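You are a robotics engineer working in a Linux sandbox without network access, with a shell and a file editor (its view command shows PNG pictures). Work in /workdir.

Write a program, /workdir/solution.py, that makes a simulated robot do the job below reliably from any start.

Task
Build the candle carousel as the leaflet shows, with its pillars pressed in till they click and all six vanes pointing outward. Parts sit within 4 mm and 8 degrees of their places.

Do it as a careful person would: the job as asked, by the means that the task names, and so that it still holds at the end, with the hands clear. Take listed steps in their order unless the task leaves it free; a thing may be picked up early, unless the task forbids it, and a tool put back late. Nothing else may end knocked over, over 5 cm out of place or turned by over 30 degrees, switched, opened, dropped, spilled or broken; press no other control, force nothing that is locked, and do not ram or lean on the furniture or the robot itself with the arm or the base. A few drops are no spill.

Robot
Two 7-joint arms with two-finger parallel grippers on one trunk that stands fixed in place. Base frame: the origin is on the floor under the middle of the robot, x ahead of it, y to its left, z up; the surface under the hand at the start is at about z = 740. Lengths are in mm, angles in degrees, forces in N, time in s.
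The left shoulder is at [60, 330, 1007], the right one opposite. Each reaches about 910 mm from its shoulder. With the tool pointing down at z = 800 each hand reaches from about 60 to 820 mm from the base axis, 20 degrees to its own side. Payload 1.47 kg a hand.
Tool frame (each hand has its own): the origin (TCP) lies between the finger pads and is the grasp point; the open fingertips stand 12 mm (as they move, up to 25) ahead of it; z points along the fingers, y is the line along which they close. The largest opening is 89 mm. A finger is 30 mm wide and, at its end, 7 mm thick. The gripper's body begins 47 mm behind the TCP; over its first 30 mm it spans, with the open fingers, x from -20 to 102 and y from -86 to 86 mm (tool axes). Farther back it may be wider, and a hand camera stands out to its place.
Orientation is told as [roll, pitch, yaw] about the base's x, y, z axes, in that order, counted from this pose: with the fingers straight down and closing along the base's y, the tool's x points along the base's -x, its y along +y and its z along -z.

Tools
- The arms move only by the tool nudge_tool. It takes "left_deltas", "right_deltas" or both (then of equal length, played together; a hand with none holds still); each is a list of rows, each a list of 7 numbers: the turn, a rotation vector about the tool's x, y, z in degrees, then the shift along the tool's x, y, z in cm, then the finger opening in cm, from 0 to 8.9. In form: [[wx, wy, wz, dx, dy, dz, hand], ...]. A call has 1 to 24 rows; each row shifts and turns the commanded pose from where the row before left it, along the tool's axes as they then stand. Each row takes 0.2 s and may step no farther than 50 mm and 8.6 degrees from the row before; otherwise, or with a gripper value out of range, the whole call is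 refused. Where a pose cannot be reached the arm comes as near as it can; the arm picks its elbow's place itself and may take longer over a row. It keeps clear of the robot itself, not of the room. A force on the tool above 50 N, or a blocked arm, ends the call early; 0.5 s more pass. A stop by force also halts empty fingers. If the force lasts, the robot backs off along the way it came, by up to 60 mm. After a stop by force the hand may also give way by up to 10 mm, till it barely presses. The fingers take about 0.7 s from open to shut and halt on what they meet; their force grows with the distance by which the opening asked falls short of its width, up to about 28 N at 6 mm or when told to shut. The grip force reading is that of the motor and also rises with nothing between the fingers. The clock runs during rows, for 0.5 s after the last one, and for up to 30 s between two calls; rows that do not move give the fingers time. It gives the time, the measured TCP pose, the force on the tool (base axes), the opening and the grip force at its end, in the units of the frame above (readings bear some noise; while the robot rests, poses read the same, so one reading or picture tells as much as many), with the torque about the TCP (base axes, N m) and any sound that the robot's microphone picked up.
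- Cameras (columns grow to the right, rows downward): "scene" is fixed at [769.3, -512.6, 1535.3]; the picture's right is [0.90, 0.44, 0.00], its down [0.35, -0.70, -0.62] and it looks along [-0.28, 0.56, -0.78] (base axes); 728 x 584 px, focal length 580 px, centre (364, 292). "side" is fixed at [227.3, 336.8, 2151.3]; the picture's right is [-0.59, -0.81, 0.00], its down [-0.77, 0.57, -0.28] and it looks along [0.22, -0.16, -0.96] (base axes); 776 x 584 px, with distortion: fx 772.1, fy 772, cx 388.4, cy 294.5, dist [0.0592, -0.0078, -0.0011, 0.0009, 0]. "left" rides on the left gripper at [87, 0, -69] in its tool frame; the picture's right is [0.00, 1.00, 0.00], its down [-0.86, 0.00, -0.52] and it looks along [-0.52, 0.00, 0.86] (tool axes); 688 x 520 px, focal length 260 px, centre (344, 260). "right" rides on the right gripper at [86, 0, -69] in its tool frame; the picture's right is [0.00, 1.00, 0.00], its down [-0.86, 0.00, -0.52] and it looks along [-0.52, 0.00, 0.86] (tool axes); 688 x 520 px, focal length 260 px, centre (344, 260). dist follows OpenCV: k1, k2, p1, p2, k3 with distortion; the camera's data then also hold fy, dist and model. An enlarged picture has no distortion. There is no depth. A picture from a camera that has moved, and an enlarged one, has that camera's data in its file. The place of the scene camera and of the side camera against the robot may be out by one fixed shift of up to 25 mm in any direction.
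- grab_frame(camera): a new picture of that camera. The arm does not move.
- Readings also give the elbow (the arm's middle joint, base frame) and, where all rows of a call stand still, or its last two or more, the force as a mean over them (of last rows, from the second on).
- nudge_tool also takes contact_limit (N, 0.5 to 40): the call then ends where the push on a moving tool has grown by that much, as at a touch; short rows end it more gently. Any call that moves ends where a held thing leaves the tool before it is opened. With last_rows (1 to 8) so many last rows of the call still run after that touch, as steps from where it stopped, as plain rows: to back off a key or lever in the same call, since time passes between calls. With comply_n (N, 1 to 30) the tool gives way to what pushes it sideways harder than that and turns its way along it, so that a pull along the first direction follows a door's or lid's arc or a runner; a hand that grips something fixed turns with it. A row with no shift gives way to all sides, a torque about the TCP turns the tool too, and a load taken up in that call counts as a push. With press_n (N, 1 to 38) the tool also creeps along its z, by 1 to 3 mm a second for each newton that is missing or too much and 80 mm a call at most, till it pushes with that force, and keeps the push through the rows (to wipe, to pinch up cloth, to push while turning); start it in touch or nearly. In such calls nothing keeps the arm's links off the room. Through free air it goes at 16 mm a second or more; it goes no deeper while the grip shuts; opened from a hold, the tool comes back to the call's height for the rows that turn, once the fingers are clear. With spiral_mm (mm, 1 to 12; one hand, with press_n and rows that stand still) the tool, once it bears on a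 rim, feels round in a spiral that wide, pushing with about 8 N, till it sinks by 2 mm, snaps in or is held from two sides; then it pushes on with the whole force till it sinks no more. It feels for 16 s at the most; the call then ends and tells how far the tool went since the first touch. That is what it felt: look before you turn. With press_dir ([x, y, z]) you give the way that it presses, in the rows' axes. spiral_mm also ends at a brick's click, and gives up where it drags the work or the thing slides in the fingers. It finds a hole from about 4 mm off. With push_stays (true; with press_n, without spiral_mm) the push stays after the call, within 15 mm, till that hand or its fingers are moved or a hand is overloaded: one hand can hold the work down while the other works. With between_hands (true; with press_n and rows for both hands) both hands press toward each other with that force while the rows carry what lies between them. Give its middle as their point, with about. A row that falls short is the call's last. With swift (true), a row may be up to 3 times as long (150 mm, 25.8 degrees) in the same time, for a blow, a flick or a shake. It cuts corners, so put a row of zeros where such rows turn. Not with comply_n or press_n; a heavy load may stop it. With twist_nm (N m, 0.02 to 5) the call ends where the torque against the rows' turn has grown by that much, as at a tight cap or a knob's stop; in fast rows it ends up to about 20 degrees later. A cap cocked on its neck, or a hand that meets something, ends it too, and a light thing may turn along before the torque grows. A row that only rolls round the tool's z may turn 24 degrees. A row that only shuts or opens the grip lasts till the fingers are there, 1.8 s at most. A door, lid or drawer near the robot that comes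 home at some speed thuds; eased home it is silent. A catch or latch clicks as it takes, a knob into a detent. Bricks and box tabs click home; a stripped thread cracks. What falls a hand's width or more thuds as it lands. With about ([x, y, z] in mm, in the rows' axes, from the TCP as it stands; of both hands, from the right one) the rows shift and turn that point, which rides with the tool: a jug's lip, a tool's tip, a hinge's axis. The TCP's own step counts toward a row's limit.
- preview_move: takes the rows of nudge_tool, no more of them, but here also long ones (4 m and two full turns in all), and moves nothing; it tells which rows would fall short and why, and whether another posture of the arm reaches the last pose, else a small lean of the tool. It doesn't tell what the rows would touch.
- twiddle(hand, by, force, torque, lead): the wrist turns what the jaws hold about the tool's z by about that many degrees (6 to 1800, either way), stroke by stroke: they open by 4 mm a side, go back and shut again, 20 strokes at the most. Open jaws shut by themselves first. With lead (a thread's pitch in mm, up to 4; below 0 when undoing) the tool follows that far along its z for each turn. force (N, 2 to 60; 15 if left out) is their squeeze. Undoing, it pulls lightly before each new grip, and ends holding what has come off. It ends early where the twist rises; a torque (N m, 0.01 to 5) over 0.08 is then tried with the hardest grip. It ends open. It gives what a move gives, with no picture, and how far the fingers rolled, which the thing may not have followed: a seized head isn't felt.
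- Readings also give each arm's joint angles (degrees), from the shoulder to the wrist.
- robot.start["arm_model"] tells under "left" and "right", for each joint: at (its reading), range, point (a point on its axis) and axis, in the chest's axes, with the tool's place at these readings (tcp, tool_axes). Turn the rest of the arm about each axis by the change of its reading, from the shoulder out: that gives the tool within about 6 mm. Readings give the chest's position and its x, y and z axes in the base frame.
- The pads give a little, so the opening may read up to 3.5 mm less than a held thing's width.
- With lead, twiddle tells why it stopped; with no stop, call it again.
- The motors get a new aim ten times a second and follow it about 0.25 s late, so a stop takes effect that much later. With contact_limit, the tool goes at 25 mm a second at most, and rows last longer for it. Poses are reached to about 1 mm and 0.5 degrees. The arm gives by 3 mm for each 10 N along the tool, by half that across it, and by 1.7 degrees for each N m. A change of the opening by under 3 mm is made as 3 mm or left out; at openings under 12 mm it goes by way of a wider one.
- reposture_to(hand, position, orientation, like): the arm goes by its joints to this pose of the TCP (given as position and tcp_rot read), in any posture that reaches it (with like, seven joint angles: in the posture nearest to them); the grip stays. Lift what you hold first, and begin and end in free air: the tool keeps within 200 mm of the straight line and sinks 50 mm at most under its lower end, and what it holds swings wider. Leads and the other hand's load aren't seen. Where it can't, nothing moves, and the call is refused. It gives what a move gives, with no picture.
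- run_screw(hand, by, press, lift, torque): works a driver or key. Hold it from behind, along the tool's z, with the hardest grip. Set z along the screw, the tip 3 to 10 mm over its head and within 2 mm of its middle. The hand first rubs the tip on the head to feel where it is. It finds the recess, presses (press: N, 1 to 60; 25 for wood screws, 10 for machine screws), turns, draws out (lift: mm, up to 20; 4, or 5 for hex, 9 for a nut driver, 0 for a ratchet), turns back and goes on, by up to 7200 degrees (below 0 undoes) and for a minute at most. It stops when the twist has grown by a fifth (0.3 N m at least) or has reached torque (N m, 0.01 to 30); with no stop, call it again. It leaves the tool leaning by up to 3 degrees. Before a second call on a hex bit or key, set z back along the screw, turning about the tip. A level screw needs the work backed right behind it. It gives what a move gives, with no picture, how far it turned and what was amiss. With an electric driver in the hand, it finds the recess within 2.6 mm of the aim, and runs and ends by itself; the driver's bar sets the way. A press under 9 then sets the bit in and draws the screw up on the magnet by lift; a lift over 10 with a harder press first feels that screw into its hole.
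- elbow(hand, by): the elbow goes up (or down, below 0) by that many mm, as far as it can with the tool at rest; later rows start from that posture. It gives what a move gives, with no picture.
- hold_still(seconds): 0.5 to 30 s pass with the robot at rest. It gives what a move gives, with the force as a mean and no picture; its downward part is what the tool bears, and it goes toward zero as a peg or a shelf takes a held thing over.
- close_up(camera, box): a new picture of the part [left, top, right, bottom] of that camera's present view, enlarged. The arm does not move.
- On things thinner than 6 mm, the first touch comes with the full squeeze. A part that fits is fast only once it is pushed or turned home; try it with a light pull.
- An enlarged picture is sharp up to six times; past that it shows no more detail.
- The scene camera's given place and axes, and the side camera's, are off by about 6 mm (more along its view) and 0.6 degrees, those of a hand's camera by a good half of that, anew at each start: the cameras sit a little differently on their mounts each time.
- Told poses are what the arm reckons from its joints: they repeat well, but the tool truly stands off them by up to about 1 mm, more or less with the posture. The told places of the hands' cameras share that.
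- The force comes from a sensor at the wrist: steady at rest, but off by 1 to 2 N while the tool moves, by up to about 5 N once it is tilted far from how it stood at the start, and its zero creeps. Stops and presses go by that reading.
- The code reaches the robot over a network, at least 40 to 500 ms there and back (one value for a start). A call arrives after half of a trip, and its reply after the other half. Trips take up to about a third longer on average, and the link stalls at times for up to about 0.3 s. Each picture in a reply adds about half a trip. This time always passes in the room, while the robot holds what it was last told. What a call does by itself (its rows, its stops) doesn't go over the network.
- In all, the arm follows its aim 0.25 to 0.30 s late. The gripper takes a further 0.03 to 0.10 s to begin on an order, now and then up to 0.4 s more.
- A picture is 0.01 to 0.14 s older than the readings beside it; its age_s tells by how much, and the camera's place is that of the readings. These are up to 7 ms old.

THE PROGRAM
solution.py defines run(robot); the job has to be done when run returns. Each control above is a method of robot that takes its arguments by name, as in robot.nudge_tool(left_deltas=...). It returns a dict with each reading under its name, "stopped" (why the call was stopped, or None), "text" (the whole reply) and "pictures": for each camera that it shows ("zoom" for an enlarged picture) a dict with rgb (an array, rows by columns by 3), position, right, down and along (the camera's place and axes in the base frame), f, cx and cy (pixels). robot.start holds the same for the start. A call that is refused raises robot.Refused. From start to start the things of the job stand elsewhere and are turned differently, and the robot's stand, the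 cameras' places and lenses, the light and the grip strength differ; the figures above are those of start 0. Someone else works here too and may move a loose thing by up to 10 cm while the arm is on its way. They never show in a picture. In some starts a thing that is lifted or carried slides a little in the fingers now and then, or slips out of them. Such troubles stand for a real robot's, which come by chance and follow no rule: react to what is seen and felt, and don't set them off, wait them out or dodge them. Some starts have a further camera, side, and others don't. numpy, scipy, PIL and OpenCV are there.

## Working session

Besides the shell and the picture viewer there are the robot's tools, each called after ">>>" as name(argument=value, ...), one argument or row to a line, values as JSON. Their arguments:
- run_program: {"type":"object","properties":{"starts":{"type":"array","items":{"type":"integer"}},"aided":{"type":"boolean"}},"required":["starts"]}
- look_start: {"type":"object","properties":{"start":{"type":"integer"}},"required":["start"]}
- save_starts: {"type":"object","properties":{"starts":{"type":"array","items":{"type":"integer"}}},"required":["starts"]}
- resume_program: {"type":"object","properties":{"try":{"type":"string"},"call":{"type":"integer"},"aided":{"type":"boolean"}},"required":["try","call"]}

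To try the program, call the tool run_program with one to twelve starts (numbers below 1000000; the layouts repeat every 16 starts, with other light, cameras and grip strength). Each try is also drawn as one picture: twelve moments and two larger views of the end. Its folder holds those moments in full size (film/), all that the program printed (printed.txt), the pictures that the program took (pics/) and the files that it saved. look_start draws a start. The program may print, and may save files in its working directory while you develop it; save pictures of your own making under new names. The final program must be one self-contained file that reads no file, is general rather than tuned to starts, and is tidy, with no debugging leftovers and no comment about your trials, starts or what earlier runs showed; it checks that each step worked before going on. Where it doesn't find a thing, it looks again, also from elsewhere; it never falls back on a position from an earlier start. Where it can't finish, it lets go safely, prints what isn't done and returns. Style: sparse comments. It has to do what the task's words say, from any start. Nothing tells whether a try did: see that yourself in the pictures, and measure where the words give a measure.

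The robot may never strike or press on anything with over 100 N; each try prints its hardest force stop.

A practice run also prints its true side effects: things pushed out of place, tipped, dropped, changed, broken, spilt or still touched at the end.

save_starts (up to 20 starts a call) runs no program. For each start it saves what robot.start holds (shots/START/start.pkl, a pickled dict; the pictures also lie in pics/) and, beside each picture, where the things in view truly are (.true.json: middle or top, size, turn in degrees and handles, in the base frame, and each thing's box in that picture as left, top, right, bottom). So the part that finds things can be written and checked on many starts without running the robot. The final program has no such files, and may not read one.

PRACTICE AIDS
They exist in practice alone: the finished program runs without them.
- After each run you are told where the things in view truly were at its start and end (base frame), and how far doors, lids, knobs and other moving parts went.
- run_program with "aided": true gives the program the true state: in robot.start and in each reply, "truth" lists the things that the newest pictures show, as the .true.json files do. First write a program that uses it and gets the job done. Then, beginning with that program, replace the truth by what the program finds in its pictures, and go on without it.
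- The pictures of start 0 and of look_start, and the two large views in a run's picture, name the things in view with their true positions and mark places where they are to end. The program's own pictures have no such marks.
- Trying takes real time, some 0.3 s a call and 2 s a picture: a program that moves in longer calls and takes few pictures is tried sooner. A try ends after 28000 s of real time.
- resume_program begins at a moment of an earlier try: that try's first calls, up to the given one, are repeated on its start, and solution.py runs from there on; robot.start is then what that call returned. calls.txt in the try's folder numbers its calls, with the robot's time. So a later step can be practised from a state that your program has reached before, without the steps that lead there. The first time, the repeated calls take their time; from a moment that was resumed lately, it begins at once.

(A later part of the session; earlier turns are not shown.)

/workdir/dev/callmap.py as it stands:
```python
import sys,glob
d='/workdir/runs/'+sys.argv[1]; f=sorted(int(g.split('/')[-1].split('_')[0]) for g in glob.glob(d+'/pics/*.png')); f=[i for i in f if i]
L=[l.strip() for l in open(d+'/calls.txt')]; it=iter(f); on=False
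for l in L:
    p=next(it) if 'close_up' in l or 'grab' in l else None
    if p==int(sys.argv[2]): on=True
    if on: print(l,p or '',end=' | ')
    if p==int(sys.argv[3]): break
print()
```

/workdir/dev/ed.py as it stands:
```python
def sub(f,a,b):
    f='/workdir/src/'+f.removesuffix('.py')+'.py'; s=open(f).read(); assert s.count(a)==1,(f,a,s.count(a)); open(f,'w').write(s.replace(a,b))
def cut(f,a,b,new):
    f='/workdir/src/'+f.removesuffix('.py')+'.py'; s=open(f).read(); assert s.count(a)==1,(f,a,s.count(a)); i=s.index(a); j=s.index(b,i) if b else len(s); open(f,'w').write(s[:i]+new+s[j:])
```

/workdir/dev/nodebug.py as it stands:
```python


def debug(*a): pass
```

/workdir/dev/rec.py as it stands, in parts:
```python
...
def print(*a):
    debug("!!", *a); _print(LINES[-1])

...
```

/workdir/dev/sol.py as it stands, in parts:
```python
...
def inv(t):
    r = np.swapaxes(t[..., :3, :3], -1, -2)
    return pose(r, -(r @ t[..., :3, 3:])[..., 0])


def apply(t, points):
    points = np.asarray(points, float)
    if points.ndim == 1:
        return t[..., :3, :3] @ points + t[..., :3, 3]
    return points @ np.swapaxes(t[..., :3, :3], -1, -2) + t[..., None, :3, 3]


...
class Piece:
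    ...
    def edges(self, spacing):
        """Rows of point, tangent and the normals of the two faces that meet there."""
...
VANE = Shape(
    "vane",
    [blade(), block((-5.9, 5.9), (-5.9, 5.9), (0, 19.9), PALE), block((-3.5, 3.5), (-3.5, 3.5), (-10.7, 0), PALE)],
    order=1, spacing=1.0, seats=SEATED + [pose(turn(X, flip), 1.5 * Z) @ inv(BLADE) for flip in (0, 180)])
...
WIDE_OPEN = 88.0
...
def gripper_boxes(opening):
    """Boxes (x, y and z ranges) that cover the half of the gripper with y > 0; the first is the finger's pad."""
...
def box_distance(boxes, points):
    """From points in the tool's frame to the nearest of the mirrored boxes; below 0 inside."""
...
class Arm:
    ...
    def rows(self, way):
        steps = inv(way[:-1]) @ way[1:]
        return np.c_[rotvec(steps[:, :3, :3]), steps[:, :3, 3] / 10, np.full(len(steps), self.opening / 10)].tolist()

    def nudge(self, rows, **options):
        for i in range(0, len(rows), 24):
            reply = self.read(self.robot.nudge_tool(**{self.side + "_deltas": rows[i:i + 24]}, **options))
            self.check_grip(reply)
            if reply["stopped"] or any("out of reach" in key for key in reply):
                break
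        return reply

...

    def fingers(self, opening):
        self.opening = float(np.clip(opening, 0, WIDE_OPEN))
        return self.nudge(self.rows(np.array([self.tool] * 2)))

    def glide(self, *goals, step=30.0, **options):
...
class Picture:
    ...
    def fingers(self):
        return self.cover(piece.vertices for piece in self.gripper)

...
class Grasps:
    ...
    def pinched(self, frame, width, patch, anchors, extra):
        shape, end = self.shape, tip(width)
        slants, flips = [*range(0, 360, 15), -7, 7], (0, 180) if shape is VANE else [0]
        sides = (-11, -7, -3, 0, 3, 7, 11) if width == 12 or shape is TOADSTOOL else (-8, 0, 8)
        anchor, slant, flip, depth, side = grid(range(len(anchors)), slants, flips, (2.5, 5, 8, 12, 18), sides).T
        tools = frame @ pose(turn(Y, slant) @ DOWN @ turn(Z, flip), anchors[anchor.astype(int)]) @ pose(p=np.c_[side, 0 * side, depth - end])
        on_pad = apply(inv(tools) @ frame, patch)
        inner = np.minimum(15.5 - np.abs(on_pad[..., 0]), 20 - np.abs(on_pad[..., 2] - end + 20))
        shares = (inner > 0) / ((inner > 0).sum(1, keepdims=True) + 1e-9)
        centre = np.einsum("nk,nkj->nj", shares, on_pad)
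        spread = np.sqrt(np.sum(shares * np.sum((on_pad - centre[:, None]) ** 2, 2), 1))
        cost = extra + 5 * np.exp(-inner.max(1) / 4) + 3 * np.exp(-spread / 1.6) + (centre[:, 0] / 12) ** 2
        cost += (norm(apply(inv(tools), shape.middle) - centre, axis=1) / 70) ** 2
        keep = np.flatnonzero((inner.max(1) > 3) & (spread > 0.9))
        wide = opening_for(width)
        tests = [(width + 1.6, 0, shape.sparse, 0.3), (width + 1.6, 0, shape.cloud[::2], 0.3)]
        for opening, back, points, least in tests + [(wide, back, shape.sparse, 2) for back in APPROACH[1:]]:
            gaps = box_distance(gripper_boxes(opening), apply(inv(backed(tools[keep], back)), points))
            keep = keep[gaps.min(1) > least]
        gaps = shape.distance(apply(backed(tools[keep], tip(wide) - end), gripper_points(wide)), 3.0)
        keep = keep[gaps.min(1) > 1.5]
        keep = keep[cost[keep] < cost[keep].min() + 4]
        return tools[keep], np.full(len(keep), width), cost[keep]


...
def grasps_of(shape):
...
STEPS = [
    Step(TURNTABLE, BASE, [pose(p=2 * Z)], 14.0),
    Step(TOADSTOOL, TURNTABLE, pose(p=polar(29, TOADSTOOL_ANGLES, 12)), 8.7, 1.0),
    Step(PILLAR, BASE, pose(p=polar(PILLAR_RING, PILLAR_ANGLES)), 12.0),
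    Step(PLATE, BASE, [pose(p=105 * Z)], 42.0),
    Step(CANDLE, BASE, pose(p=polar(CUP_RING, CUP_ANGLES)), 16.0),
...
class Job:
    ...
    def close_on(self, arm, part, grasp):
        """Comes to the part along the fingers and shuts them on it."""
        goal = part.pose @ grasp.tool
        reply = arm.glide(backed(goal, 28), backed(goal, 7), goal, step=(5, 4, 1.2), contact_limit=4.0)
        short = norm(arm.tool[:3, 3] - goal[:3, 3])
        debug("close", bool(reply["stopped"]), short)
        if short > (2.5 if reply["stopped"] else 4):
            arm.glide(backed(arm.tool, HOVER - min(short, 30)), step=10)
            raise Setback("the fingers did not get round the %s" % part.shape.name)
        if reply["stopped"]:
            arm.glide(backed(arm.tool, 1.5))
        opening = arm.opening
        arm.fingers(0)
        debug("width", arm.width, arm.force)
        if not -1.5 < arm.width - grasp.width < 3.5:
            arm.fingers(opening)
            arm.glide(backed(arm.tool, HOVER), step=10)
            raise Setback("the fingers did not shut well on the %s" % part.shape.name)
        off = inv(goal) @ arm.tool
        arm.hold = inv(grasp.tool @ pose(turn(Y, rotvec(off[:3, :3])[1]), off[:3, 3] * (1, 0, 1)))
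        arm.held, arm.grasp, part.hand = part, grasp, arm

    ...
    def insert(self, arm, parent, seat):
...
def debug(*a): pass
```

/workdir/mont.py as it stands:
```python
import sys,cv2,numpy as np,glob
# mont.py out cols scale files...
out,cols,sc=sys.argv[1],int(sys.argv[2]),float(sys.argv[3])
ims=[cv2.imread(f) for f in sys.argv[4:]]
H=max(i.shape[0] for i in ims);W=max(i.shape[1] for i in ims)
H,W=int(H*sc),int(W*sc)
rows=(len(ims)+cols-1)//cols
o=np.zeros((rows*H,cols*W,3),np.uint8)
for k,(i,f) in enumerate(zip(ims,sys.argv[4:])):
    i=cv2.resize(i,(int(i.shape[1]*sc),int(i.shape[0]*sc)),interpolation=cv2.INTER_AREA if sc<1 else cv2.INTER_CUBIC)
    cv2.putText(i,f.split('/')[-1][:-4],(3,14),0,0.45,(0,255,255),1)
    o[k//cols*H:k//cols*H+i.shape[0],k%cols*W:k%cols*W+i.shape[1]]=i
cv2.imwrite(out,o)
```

>>> resume_program(
  try="034_start62",
  call=562,
)

```text
start 62: the program ran to its end; ended at 1127 s after 2 calls; force stops 1, the hardest at 82 N; side effects: pyramid vane3 is still touched; picture: runs/040_start62/film.png
truly, at the start (base frame, mm): carousel base middle [570.0, 144.0, 758.0], turned -81.0 degrees; green turntable middle [632.0, 366.0, 823.0], turned -93.0 degrees; red toadstool middle [402.0, 482.0, 763.0], turned 179.0 degrees; red toadstool middle [413.0, 679.0, 750.0], turned -162.0 degrees; red toadstool middle [508.0, 619.0, 763.0], turned -11.0 degrees; carousel top plate middle [618.0, 510.0, 777.0], turned -93.0 degrees; red fan hub middle [515.0, 381.0, 774.0], turned -93.0 degrees; fan vane middle [375.0, -105.0, 752.0], turned 57.0 degrees; fan vane middle [405.0, -210.0, 763.0], turned -102.0 degrees; fan vane middle [497.0, -112.0, 763.0], turned -102.0 degrees; fan vane middle [474.0, -224.0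, 763.0], turned -102.0 degrees; fan vane middle [566.0, -126.0, 763.0], turned -102.0 degrees; fan vane middle [542.0, -239.0, 763.0], turned -102.0 degrees; thin red candle middle [505.0, 554.0, 779.0], turned -93.0 degrees; thin red candle middle [502.0, 496.0, 779.0], turned -93.0 degrees; thin red candle middle [434.0, 389.0, 779.0], turned -93.0 degrees
truly, at the end (base frame, mm): carousel base middle [571.0, 144.0, 758.0], turned -81.0 degrees; green turntable middle [571.0, 144.0, 827.0], turned 91.0 degrees; red toadstool middle [584.0, 168.0, 787.0], turned -34.0 degrees; red toadstool middle [542.0, 143.0, 787.0], turned -84.0 degrees; red toadstool middle [585.0, 120.0, 787.0], turned 135.0 degrees; carousel top plate middle [571.0, 143.0, 876.0], turned -171.0 degrees; red fan hub middle [570.0, 145.0, 913.0], turned 1.0 degrees; fan vane middle [506.0, 144.0, 912.0], turned -179.0 degrees; fan vane middle [401.0, -210.0, 763.0], turned -102.0 degrees; fan vane middle [494.0, -113.0, 763.0], turned -102.0 degrees; fan vane middle [476.0, -228.0, 770.0], turned -101.0 degrees; fan vane middle [562.0, -127.0, 763.0], turned -102.0 degrees; fan vane middle [602.0, 201.0, 909.0], turned 61.0 degrees; thin red candle middle [558.0, 231.0, 797.0], turned 91.0 degrees; thin red candle middle [584.0, 57.0, 797.0], turned 117.0 degrees; thin red candle middle [484.0, 131.0, 797.0], turned 10.0 degrees
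1126.6 stopped in row 1 (left hand): the force on the tool passed its limit at 82 N (the readings are from after the stop); the commanded pose is now the measured one [482.0, -194.2, 801.7] [1.5, -2.2, 4.8] 12.4 28.3 None
```

```bash
cd /workdir && cp keep/final_034.py solution.py
```

```text
(no output)
```

```bash
cd /workdir && cat > solution.py <<'E'
def show(r):
    print(r["clock"], r["stopped"], r["left_position"], r["left_force"], r["left_wrist_torque"], r["left_grip_width"], r["left_grip_force"], r.get("heard"))
def run(robot):
    for w in (1.7, 1.35, 1.0, 0):
        show(robot.nudge_tool(left_deltas=[[0, 0, 0, 0, 0, 0, w]]))
        robot.close_up(camera="left", box=[274, 270, 414, 380])
E
```

```text
(no output)
```

>>> resume_program(
  try="034_start62",
  call=562,
)

```text
start 62: the program ran to its end; ended at 1130 s after 8 calls; force stops 0; side effects: pyramid vane3 is still touched; picture: runs/041_start62/film.png
truly, at the start (base frame, mm): carousel base middle [570.0, 144.0, 758.0], turned -81.0 degrees; green turntable middle [632.0, 366.0, 823.0], turned -93.0 degrees; red toadstool middle [402.0, 482.0, 763.0], turned 179.0 degrees; red toadstool middle [413.0, 679.0, 750.0], turned -162.0 degrees; red toadstool middle [508.0, 619.0, 763.0], turned -11.0 degrees; carousel top plate middle [618.0, 510.0, 777.0], turned -93.0 degrees; red fan hub middle [515.0, 381.0, 774.0], turned -93.0 degrees; fan vane middle [375.0, -105.0, 752.0], turned 57.0 degrees; fan vane middle [405.0, -210.0, 763.0], turned -102.0 degrees; fan vane middle [497.0, -112.0, 763.0], turned -102.0 degrees; fan vane middle [474.0, -224.0, 763.0], turned -102.0 degrees; fan vane middle [566.0, -126.0, 763.0], turned -102.0 degrees; fan vane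 middle [542.0, -239.0, 763.0], turned -102.0 degrees; thin red candle middle [505.0, 554.0, 779.0], turned -93.0 degrees; thin red candle middle [502.0, 496.0, 779.0], turned -93.0 degrees; thin red candle middle [434.0, 389.0, 779.0], turned -93.0 degrees
truly, at the end (base frame, mm): carousel base middle [571.0, 144.0, 758.0], turned -81.0 degrees; green turntable middle [571.0, 144.0, 827.0], turned 91.0 degrees; red toadstool middle [584.0, 168.0, 787.0], turned -34.0 degrees; red toadstool middle [542.0, 143.0, 787.0], turned -84.0 degrees; red toadstool middle [585.0, 120.0, 787.0], turned 135.0 degrees; carousel top plate middle [571.0, 143.0, 876.0], turned -171.0 degrees; red fan hub middle [570.0, 145.0, 913.0], turned 1.0 degrees; fan vane middle [506.0, 144.0, 912.0], turned -179.0 degrees; fan vane middle [405.0, -210.0, 763.0], turned -102.0 degrees; fan vane middle [497.0, -112.0, 763.0], turned -102.0 degrees; fan vane middle [473.0, -224.0, 764.0], turned -102.0 degrees; fan vane middle [565.0, -126.0, 763.0], turned -102.0 degrees; fan vane middle [602.0, 201.0, 909.0], turned 61.0 degrees; thin red candle middle [558.0, 231.0, 797.0], turned 91.0 degrees; thin red candle middle [584.0, 57.0, 797.0], turned 117.0 degrees; thin red candle middle [484.0, 131.0, 797.0], turned 10.0 degrees
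1126.2 None [480.0, -191.3, 791.9] [0.2, -0.2, 0.1] [0.03, 0.04, -0.01] 17.2 0.0 None
1127.1 None [480.1, -191.2, 791.9] [0.3, 0.0, 0.2] [0.04, 0.05, -0.01] 13.7 0.4 None
1128.2 None [479.9, -190.9, 793.2] [-1.6, 0.6, 2.4] [-0.02, 0.14, 0.0] 12.8 16.7 None
1129.7 None [479.9, -190.8, 793.2] [-2.2, -0.2, 2.6] [-0.09, 0.22, 0.0] 12.8 28.1 None
```

```bash
cd /workdir && cp keep/final_034.py solution.py; python3 mont.py v/a.png 4 0.56 runs/041_start62/pics/*zoom.png
```

```text
(no output)
```

View /workdir/v/a.png

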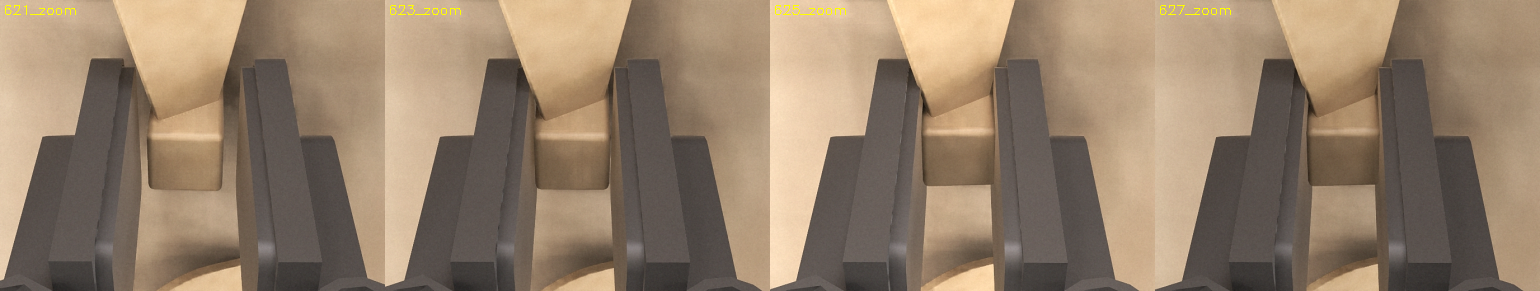

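```bash
cd /workdir && cat > solution.py <<'E'
def show(r):
    print(r["clock"], r["stopped"], r["left_position"], r["left_force"], r["left_wrist_torque"], r["left_grip_width"], r["left_grip_force"], r.get("heard"))
def run(robot):
    show(robot.nudge_tool(left_deltas=[[0, 0, 0, 0, 0, 0, w] for w in (1.35, 0)]))
E
```

```text
(no output)
```

>>> resume_program(
  try="034_start62",
  call=562,
)

```text
start 62: the program ran to its end; ended at 1127 s after 1 calls; force stops 0; side effects: pyramid vane3 is still touched; picture: runs/042_start62/film.png
truly, at the start (base frame, mm): carousel base middle [570.0, 144.0, 758.0], turned -81.0 degrees; green turntable middle [632.0, 366.0, 823.0], turned -93.0 degrees; red toadstool middle [402.0, 482.0, 763.0], turned 179.0 degrees; red toadstool middle [413.0, 679.0, 750.0], turned -162.0 degrees; red toadstool middle [508.0, 619.0, 763.0], turned -11.0 degrees; carousel top plate middle [618.0, 510.0, 777.0], turned -93.0 degrees; red fan hub middle [515.0, 381.0, 774.0], turned -93.0 degrees; fan vane middle [375.0, -105.0, 752.0], turned 57.0 degrees; fan vane middle [405.0, -210.0, 763.0], turned -102.0 degrees; fan vane middle [497.0, -112.0, 763.0], turned -102.0 degrees; fan vane middle [474.0, -224.0, 763.0], turned -102.0 degrees; fan vane middle [566.0, -126.0, 763.0], turned -102.0 degrees; fan vane middle [542.0, -239.0, 763.0], turned -102.0 degrees; thin red candle middle [505.0, 554.0, 779.0], turned -93.0 degrees; thin red candle middle [502.0, 496.0, 779.0], turned -93.0 degrees; thin red candle middle [434.0, 389.0, 779.0], turned -93.0 degrees
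truly, at the end (base frame, mm): carousel base middle [571.0, 144.0, 758.0], turned -81.0 degrees; green turntable middle [571.0, 144.0, 827.0], turned 91.0 degrees; red toadstool middle [584.0, 168.0, 787.0], turned -34.0 degrees; red toadstool middle [542.0, 143.0, 787.0], turned -84.0 degrees; red toadstool middle [585.0, 120.0, 787.0], turned 135.0 degrees; carousel top plate middle [571.0, 143.0, 876.0], turned -171.0 degrees; red fan hub middle [570.0, 145.0, 913.0], turned 1.0 degrees; fan vane middle [506.0, 144.0, 912.0], turned -179.0 degrees; fan vane middle [405.0, -210.0, 763.0], turned -102.0 degrees; fan vane middle [497.0, -112.0, 763.0], turned -102.0 degrees; fan vane middle [473.0, -225.0, 764.0], turned -103.0 degrees; fan vane middle [565.0, -127.0, 763.0], turned -102.0 degrees; fan vane middle [602.0, 201.0, 909.0], turned 61.0 degrees; thin red candle middle [558.0, 231.0, 797.0], turned 91.0 degrees; thin red candle middle [584.0, 57.0, 797.0], turned 117.0 degrees; thin red candle middle [484.0, 131.0, 797.0], turned 10.0 degrees
1126.5 None [480.2, -191.4, 793.6] [-1.0, 1.6, 3.6] [0.02, 0.06, 0.0] 12.4 28.0 None
```

```bash
cd /workdir && cat > solution.py <<'E'
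def show(r):
    print(r["clock"], r["stopped"], r["left_position"], r["left_force"], r["left_wrist_torque"], r["left_grip_width"], r["left_grip_force"], r.get("heard"))
def run(robot):
    show(robot.nudge_tool(left_deltas=[[0, 0, 0, -0.2, 0, 0, 2.1]] * 2))
    show(robot.nudge_tool(left_deltas=[[0, 0, 0, 0, 0, 0, 0]]))
E
```

```text
(no output)
```

>>> resume_program(
  try="034_start62",
  call=562,
)

```text
start 62: the program ran to its end; ended at 1127 s after 2 calls; force stops 0; side effects: pyramid vane3 is still touched; picture: runs/043_start62/film.png
truly, at the start (base frame, mm): carousel base middle [570.0, 144.0, 758.0], turned -81.0 degrees; green turntable middle [632.0, 366.0, 823.0], turned -93.0 degrees; red toadstool middle [402.0, 482.0, 763.0], turned 179.0 degrees; red toadstool middle [413.0, 679.0, 750.0], turned -162.0 degrees; red toadstool middle [508.0, 619.0, 763.0], turned -11.0 degrees; carousel top plate middle [618.0, 510.0, 777.0], turned -93.0 degrees; red fan hub middle [515.0, 381.0, 774.0], turned -93.0 degrees; fan vane middle [375.0, -105.0, 752.0], turned 57.0 degrees; fan vane middle [405.0, -210.0, 763.0], turned -102.0 degrees; fan vane middle [497.0, -112.0, 763.0], turned -102.0 degrees; fan vane middle [474.0, -224.0, 763.0], turned -102.0 degrees; fan vane middle [566.0, -126.0, 763.0], turned -102.0 degrees; fan vane middle [542.0, -239.0, 763.0], turned -102.0 degrees; thin red candle middle [505.0, 554.0, 779.0], turned -93.0 degrees; thin red candle middle [502.0, 496.0, 779.0], turned -93.0 degrees; thin red candle middle [434.0, 389.0, 779.0], turned -93.0 degrees
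truly, at the end (base frame, mm): carousel base middle [571.0, 144.0, 758.0], turned -81.0 degrees; green turntable middle [571.0, 144.0, 827.0], turned 91.0 degrees; red toadstool middle [584.0, 168.0, 787.0], turned -34.0 degrees; red toadstool middle [542.0, 143.0, 787.0], turned -84.0 degrees; red toadstool middle [585.0, 120.0, 787.0], turned 135.0 degrees; carousel top plate middle [571.0, 143.0, 876.0], turned -171.0 degrees; red fan hub middle [570.0, 145.0, 913.0], turned 1.0 degrees; fan vane middle [506.0, 144.0, 912.0], turned -179.0 degrees; fan vane middle [405.0, -210.0, 763.0], turned -102.0 degrees; fan vane middle [497.0, -112.0, 763.0], turned -102.0 degrees; fan vane middle [473.0, -224.0, 763.0], turned -102.0 degrees; fan vane middle [565.0, -126.0, 763.0], turned -102.0 degrees; fan vane middle [602.0, 201.0, 909.0], turned 61.0 degrees; thin red candle middle [558.0, 231.0, 797.0], turned 91.0 degrees; thin red candle middle [584.0, 57.0, 797.0], turned 117.0 degrees; thin red candle middle [484.0, 131.0, 797.0], turned 10.0 degrees
1126.2 None [481.3, -186.4, 792.1] [0.1, -0.2, 0.0] [0.02, 0.02, 0.0] 21.1 0.0 None
1127.2 None [481.2, -186.4, 792.1] [0.0, -0.1, 0.0] [0.01, 0.01, 0.0] 12.0 28.3 None
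```

```bash
cd /workdir && cp keep/final_034.py solution.py
for f in dev/t[0-9]*.py; do echo -n "$f: "; head -1 $f | cut -c1-110; done | grep '"""'; cat runs/02[0-3]*/debug.txt | grep " width 1[23]\.[0-5]\| width 12" | awk '{print $5}' | sort | uniq -c
```

```text
dev/t17.py: """follow_held with a prior that is off: slid / swung"""
dev/t18.py: """planner incl. set-down, over layouts"""
dev/t19.py: """planner for a dropped part lying at random places: t19.py SHAPE N"""
dev/t20.py: """search on synthetic parts painted into recorded survey pictures (empty right-hand area): t20.py SHAPES N"""
dev/t21.py: """replays the part search on the surveys of job runs: t21.py [glob]"""
dev/t24.py: """resting_place on every recorded state with a held part"""
dev/t28.py: """quality of a pose and its turned-over twin in the close-ups before picking"""
dev/t31.py: """which fallen vanes round the finished carousel can be grasped or dragged"""
dev/t32.py: """which fallen parts round the carousel can be grasped straight, askew, or swept: t32.py shape n"""
     66 12.00
      8 12.10
      8 12.20
      1 12.30
     15 12.40
      9 12.50
      1 12.80
      2 13.20
      1 13.30
      1 13.40
      8 13.50
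```

```bash
cd /workdir && export OPENBLAS_NUM_THREADS=1 && cat dev/t18.py && cat > dev/t35.py <<'E'
from rv import *
for s in STEPS:
    g=grasps_of(s.shape); print(s.shape.name,np.bincount(g.pinch),len(g.typical),[round(g.costs[g.pinch==p].min(),2) for p in np.unique(g.pinch)],end='; ')
g=grasps_of(VANE); bl=VANE.pieces[0].edges(0.5)[:,0]; bl=bl[bl[:,0]>6]
for p in (0,1):
    d=box_distance(gripper_boxes(12.0),apply(inv(g.tools[g.pinch==p,0]),bl)).min(1); print('\n',p,np.histogram(d,[-2,-.4,-.2,-.05,.1,.3,.5,1,2,99])[0])
E
cd dev && python3 t35.py && cd .. && python3 - <<'E'
import sys; sys.path.insert(0,'dev')
from ed import *
sub('80_grasps','tests = [(width + 1.6, 0, shape.sparse, 0.3), (width + 1.6, 0, shape.cloud[::2], 0.3)]','tests = [(width + 0.7, 0, points, 0.3) for points in (shape.sparse, shape.cloud)]')
E
cat src/*.py dev/nodebug.py > dev/sol.py && cd dev && time python3 t35.py
```

```text
"""planner incl. set-down, over layouts"""
from t16 import *
from multiprocessing import Pool
def one(s):
    job,w,pics=job_of(s); line='%d'%s
    for st in STEPS:
        t0=time.time(); line+='\n   %s'%st.shape.name[:5]
        for k in range(12):
            if not job.free_seats(st): break
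            try: p,r=job.plan(st)
            except Setback as e: line+=' | NONE '+str([round(between(t.pose[:3,2],Z)) for t in w.all(st.shape) if not t.parent]); break
            g=r.first; line+=' | t%d %s%.1f w%d l%d'%(between(p.pose[:3,2],Z),g.arm.side[0],r.cost,g.width,between((p.pose@g.tool)[:3,2],-Z))+('>%d'%r.second.width if r.second else '')
            if r.seat is None:
                a=g.arm; a.held,a.grasp,a.hold,p.hand=p,g,inv(g.tool),a
                try: p.pose=resting_place(a); line+=' DOWN %s %s'%(p.middle.round(),p.pose[:3,2].round(1))
                except Setback as e: line+=' NOPLACE'; break
                finally: a.held=p.hand=None
                continue
            p.parent,p.seat=w.all(st.parent)[0],r.seat; w.arrange(p.parent)
        line+=' %.0fs'%(time.time()-t0)
    return line
if __name__=='__main__':
    with Pool(2) as P:
        for l in P.imap(one,[int(a) for a in sys.argv[1:]] or range(16)): print(l,flush=True)
turntable [684 268] 19 [np.float64(0.25), np.float64(1.21)]; toadstool [892 457] 26 [np.float64(1.15), np.float64(2.76)]; pillar [314 239 285] 26 [np.float64(0.77), np.float64(0.86), np.float64(1.72)]; top plate [92] 10 [np.float64(0.3)]; candle [1457] 26 [np.float64(0.11)]; hub [112] 18 [np.float64(0.21)]; vane [1424  270 3130] 126 [np.float64(0.37), np.float64(1.7), np.float64(1.61)]; 
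 0 [ 20 276  72  36 140 248 104 324 204]

 1 [  0   0   0   0   0   0  26  38 206]
turntable [683 268] 19 [np.float64(0.25), np.float64(1.21)]; toadstool [892 457] 26 [np.float64(1.15), np.float64(2.76)]; pillar [314 239 285] 26 [np.float64(0.77), np.float64(0.86), np.float64(1.72)]; top plate [92] 10 [np.float64(0.3)]; candle [1453] 26 [np.float64(0.11)]; hub [112] 18 [np.float64(0.21)]; vane [1056  270 3106] 126 [np.float64(0.42), np.float64(1.7), np.float64(1.61)]; 
 0 [  0   0   0  36 140 248 104 324 204]

 1 [  0   0   0   0   0   0  26  38 206]
real	0m6.668s
user	0m6.083s
sys	0m0.571s
```

```bash
cd /workdir && export OPENBLAS_NUM_THREADS=1 && python3 - <<'E'
import sys; sys.path.insert(0,'dev')
from ed import *
sub('50_arm','''    def fingers(self, opening):
        self.opening = float(np.clip(opening, 0, WIDE_OPEN))
        return self.nudge(self.rows(np.array([self.tool] * 2)))
''','''    def fingers(self, *openings):
        self.opening = float(openings[-1])
        return self.nudge([[0.0] * 6 + [float(opening) / 10] for opening in openings])
''')
sub('90_job','''        opening = arm.opening
        arm.fingers(0)
        debug("width", arm.width, arm.force)
        if not -1.5 < arm.width - grasp.width < 3.5:
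''','''        # A pause just short of the part lets the pads meet it softly.
        opening, pause = arm.opening, [grasp.width + 1.5] if grasp.width > 6 else []
        reply = arm.fingers(*pause, 0)
        debug("width", arm.width, arm.force)
        if reply["stopped"] or not -1.5 < arm.width - grasp.width < 3.5:
''')
E
grep -n "fingers(" src/*.py | cut -c1-120; cat src/*.py dev/nodebug.py > dev/sol.py && cd dev && sed -e 's/        t0=time.time(); line+=/        if st.shape is not VANE:\n            for p,seat in zip(w.all(st.shape),st.seats): p.parent,p.seat=w.all(st.parent)[0],seat; w.arrange(p.parent)\n            continue\n        t0=time.time(); line+=/' -e "s/'.n   %s'/' %s'/" t18.py > t36.py && timeout 560 python3 t36.py
```

```text
src/50_arm.py:50:    def fingers(self, *openings):
src/60_picture.py:15:    def fingers(self):
src/60_picture.py:162:                arm.fingers(WIDE_OPEN)
src/88_eyes.py:34:            arm.fingers(WIDE_OPEN)
src/90_job.py:169:        arm.fingers(0)
src/90_job.py:193:        reply = arm.fingers(*pause, 0)
src/90_job.py:196:            arm.fingers(opening)
src/90_job.py:207:        arm.fingers(opening_for(arm.grasp.width, True))multiprocessing.pool.RemoteTraceback: 
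"""
Traceback (most recent call last):
  File "/workdir/dev/t36.py", line 5, in one
    job,w,pics=job_of(s); line='%d'%s
               ~~~~~~^^^
  File "/workdir/dev/t16.py", line 3, in job_of
    R,w0,arms,pics=setup(s); by={x.name:x for x in (*NAME,BASE,BOARD,LEAFLET)}
                   ~~~~~^^^
  File "/workdir/dev/data.py", line 38, in setup
    w.things.append(Thing(BASE,upright(x[:3],x[3]))); w.low,w.high=Plan(pics,740).bounds()
                                                                   ~~~~^^^^^^^^^^
  File "/workdir/dev/sol.py", line 1158, in __init__
    self.table, self.wood, self.paper = np.float32(total / weight)
    ^^^^^^^^^^^^^^^^^^^^^^^^^^^^^^^^^
TypeError: cannot unpack non-iterable numpy.float32 object
"""

The above exception was the direct cause of the following exception:

Traceback (most recent call last):
  File "/workdir/dev/t36.py", line 27, in <module>
    for l in P.imap(one,[int(a) for a in sys.argv[1:]] or range(16)): print(l,flush=True)
             ~~~~~~^^^^^^^^^^^^^^^^^^^^^^^^^^^^^^^^^^^^^^^^^^^^^^^^^
TypeError: cannot unpack non-iterable numpy.float32 object
```

```bash
cd /workdir && python3 - <<'E'
import cv2,numpy as np,glob
f=sorted(glob.glob(f'runs/034_start68/pics/*.png'),key=lambda f:int(f.split('/')[-1].split('_')[0]))
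ims=[]
for g in f[-42:]:
    im=cv2.resize(cv2.imread(g),(224,170),interpolation=cv2.INTER_AREA); cv2.putText(im,g.split('/')[-1][:3],(5,16),0,.55,(0,255,255),2); ims.append(im)
cv2.imwrite(f'v/a.png',np.vstack([np.hstack(ims[i:i+7]) for i in range(0,42,7)]))
E
```

```text
(no output)
```

View /workdir/v/a.png

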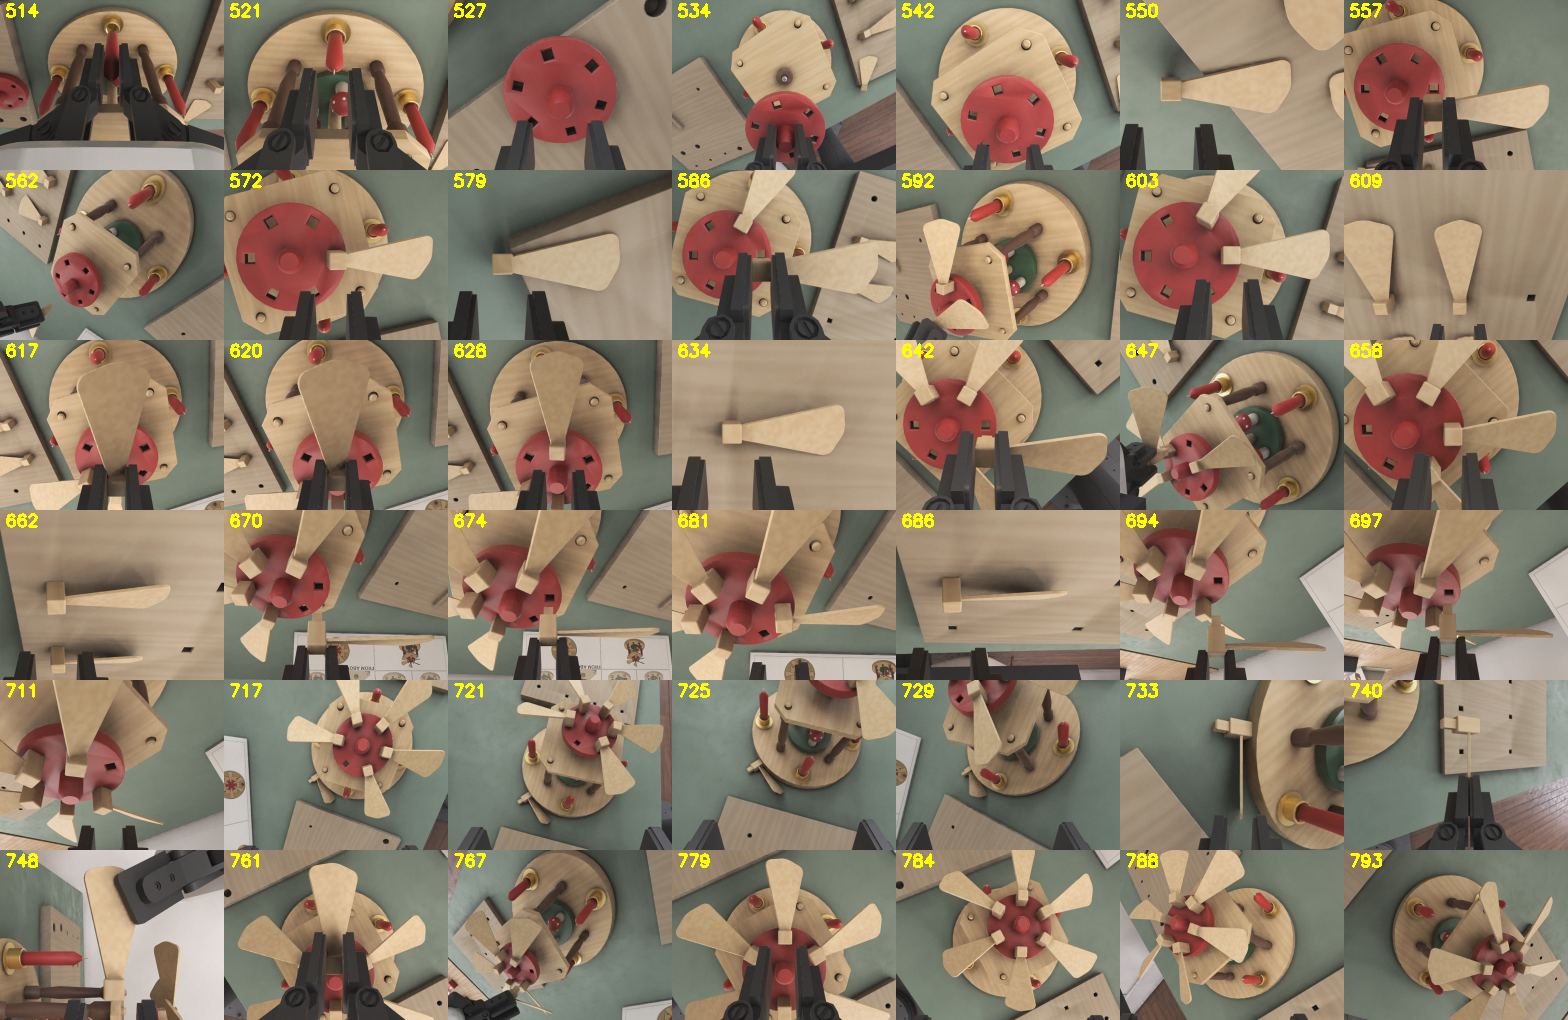

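```bash
cd /workdir && python3 dev/callmap.py 034_start68 686 711; python3 mont.py v/a.png 3 0.75 runs/034_start68/pics/{694,697,711}_zoom.png; sed -n 20,45p dev/data.py; head -12 dev/t16.py
```

```text
631 1417.8 s close_up 686 | 632 1421.8 s nudge_tool  | 633 1422.8 s nudge_tool  | 634 1424.8 s nudge_tool  | 635 1425.9 s preview_move  | 636 1431.4 s nudge_tool  | 637 1432.7 s nudge_tool  | 638 1433.8 s hold_still  | 639 1433.8 s close_up 694 | 640 1439.0 s nudge_tool  | 641 1440.1 s hold_still  | 642 1440.1 s close_up 697 | 643 1445.1 s nudge_tool  | 644 1446.1 s hold_still  | 645 1449.5 s nudge_tool  | 646 1453.3 s nudge_tool  | 647 1454.8 s nudge_tool  | 648 1455.8 s nudge_tool  | 649 1456.9 s hold_still  | 650 1460.6 s nudge_tool  | 651 1464.0 s nudge_tool  | 652 1465.9 s nudge_tool  | 653 1467.7 s nudge_tool  | 654 1468.7 s hold_still  | 655 1468.8 s close_up 711 | 
def draw(p,things,w,k=1,box=None,reach=None):
    im=p.rgb[...,::-1].copy(); o=np.zeros(2)
    if box is not None:
        uv=p.project(box); lo=np.maximum(uv.min(0)-12,0).astype(int); hi=(uv.max(0)+12).astype(int); im=im[lo[1]:max(hi[1],lo[1]+2),lo[0]:max(hi[0],lo[0]+2)]; o=lo
        if im.size==0: return np.zeros((5,5,3),'u1')
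        if k>20: k=k/max(im.shape[:2])
    im=cv2.resize(im,None,fx=k,fy=k,interpolation=cv2.INTER_CUBIC)
    for t in things:
        rows,rim=outline(t,p,[x for x in w.things if x is not t],400)
        for uv,r in zip((p.project(apply(t.pose,t.shape.edges[rows,0]))-o+.5)*k-.5,rim):
            cv2.circle(im,tuple((uv*16).astype(int).tolist()),10,(255,255,0) if r else (255,0,255),-1,cv2.LINE_AA,4)
    return im
def T(R,name): return [t for t in R['start']['truth'] if name in t['name']]
def setup(s):
    R,w,arms,pics=load(s); x=pickle.load(open('/workdir/dev/cal.pkl','rb'))[s]
    for p in pics:
        if p.tag=='wide': p.arm.tint=table_tones(p)
    for a,o in zip(arms.values(),(x[4:10],x[10:16])): a.lens=pose(spin(o[3:]),o[:3])
    w.things.append(Thing(BASE,upright(x[:3],x[3]))); w.low,w.high=Plan(pics,740).bounds()
    return R,w,arms,pics
def rect(p,frame,xr,yr,res=0.5):
    g=grid(np.arange(xr[0],xr[1],res),np.arange(yr[0],yr[1],res),[0]); n=len(np.arange(xr[0],xr[1],res))
    return sample(p.rgb[...,::-1].copy(),p.project(apply(frame,g)).reshape(n,-1,2))
def full(s):
    R,w,arms,pics=setup(s)
    for sh,p in zip((BOARD,BOARD,LEAFLET),pickle.load(open('/workdir/dev/slabs.pkl','rb'))[s]): w.things.append(Thing(sh,p))
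from data import *
def job_of(s):
    R,w0,arms,pics=setup(s); by={x.name:x for x in (*NAME,BASE,BOARD,LEAFLET)}
    class Rb: Refused=KeyError; start=R['start']
    job=Job(Rb); w=job.world; w.low,w.high=w0.low,w0.high
    w.things=[Thing(by[n],p) for n,p in pickle.load(open('found%d.pkl'%s,'rb'))]
    job.eyes.base=w.all(BASE)[0]
    return job,w,pics
def top(w,c,size=160,k=3):
    im=np.full((size*k,size*k,3),90,np.uint8)
    for t in sorted(w.things,key=lambda t:t.middle[2]):
        for pc in t.shape.pieces:
```

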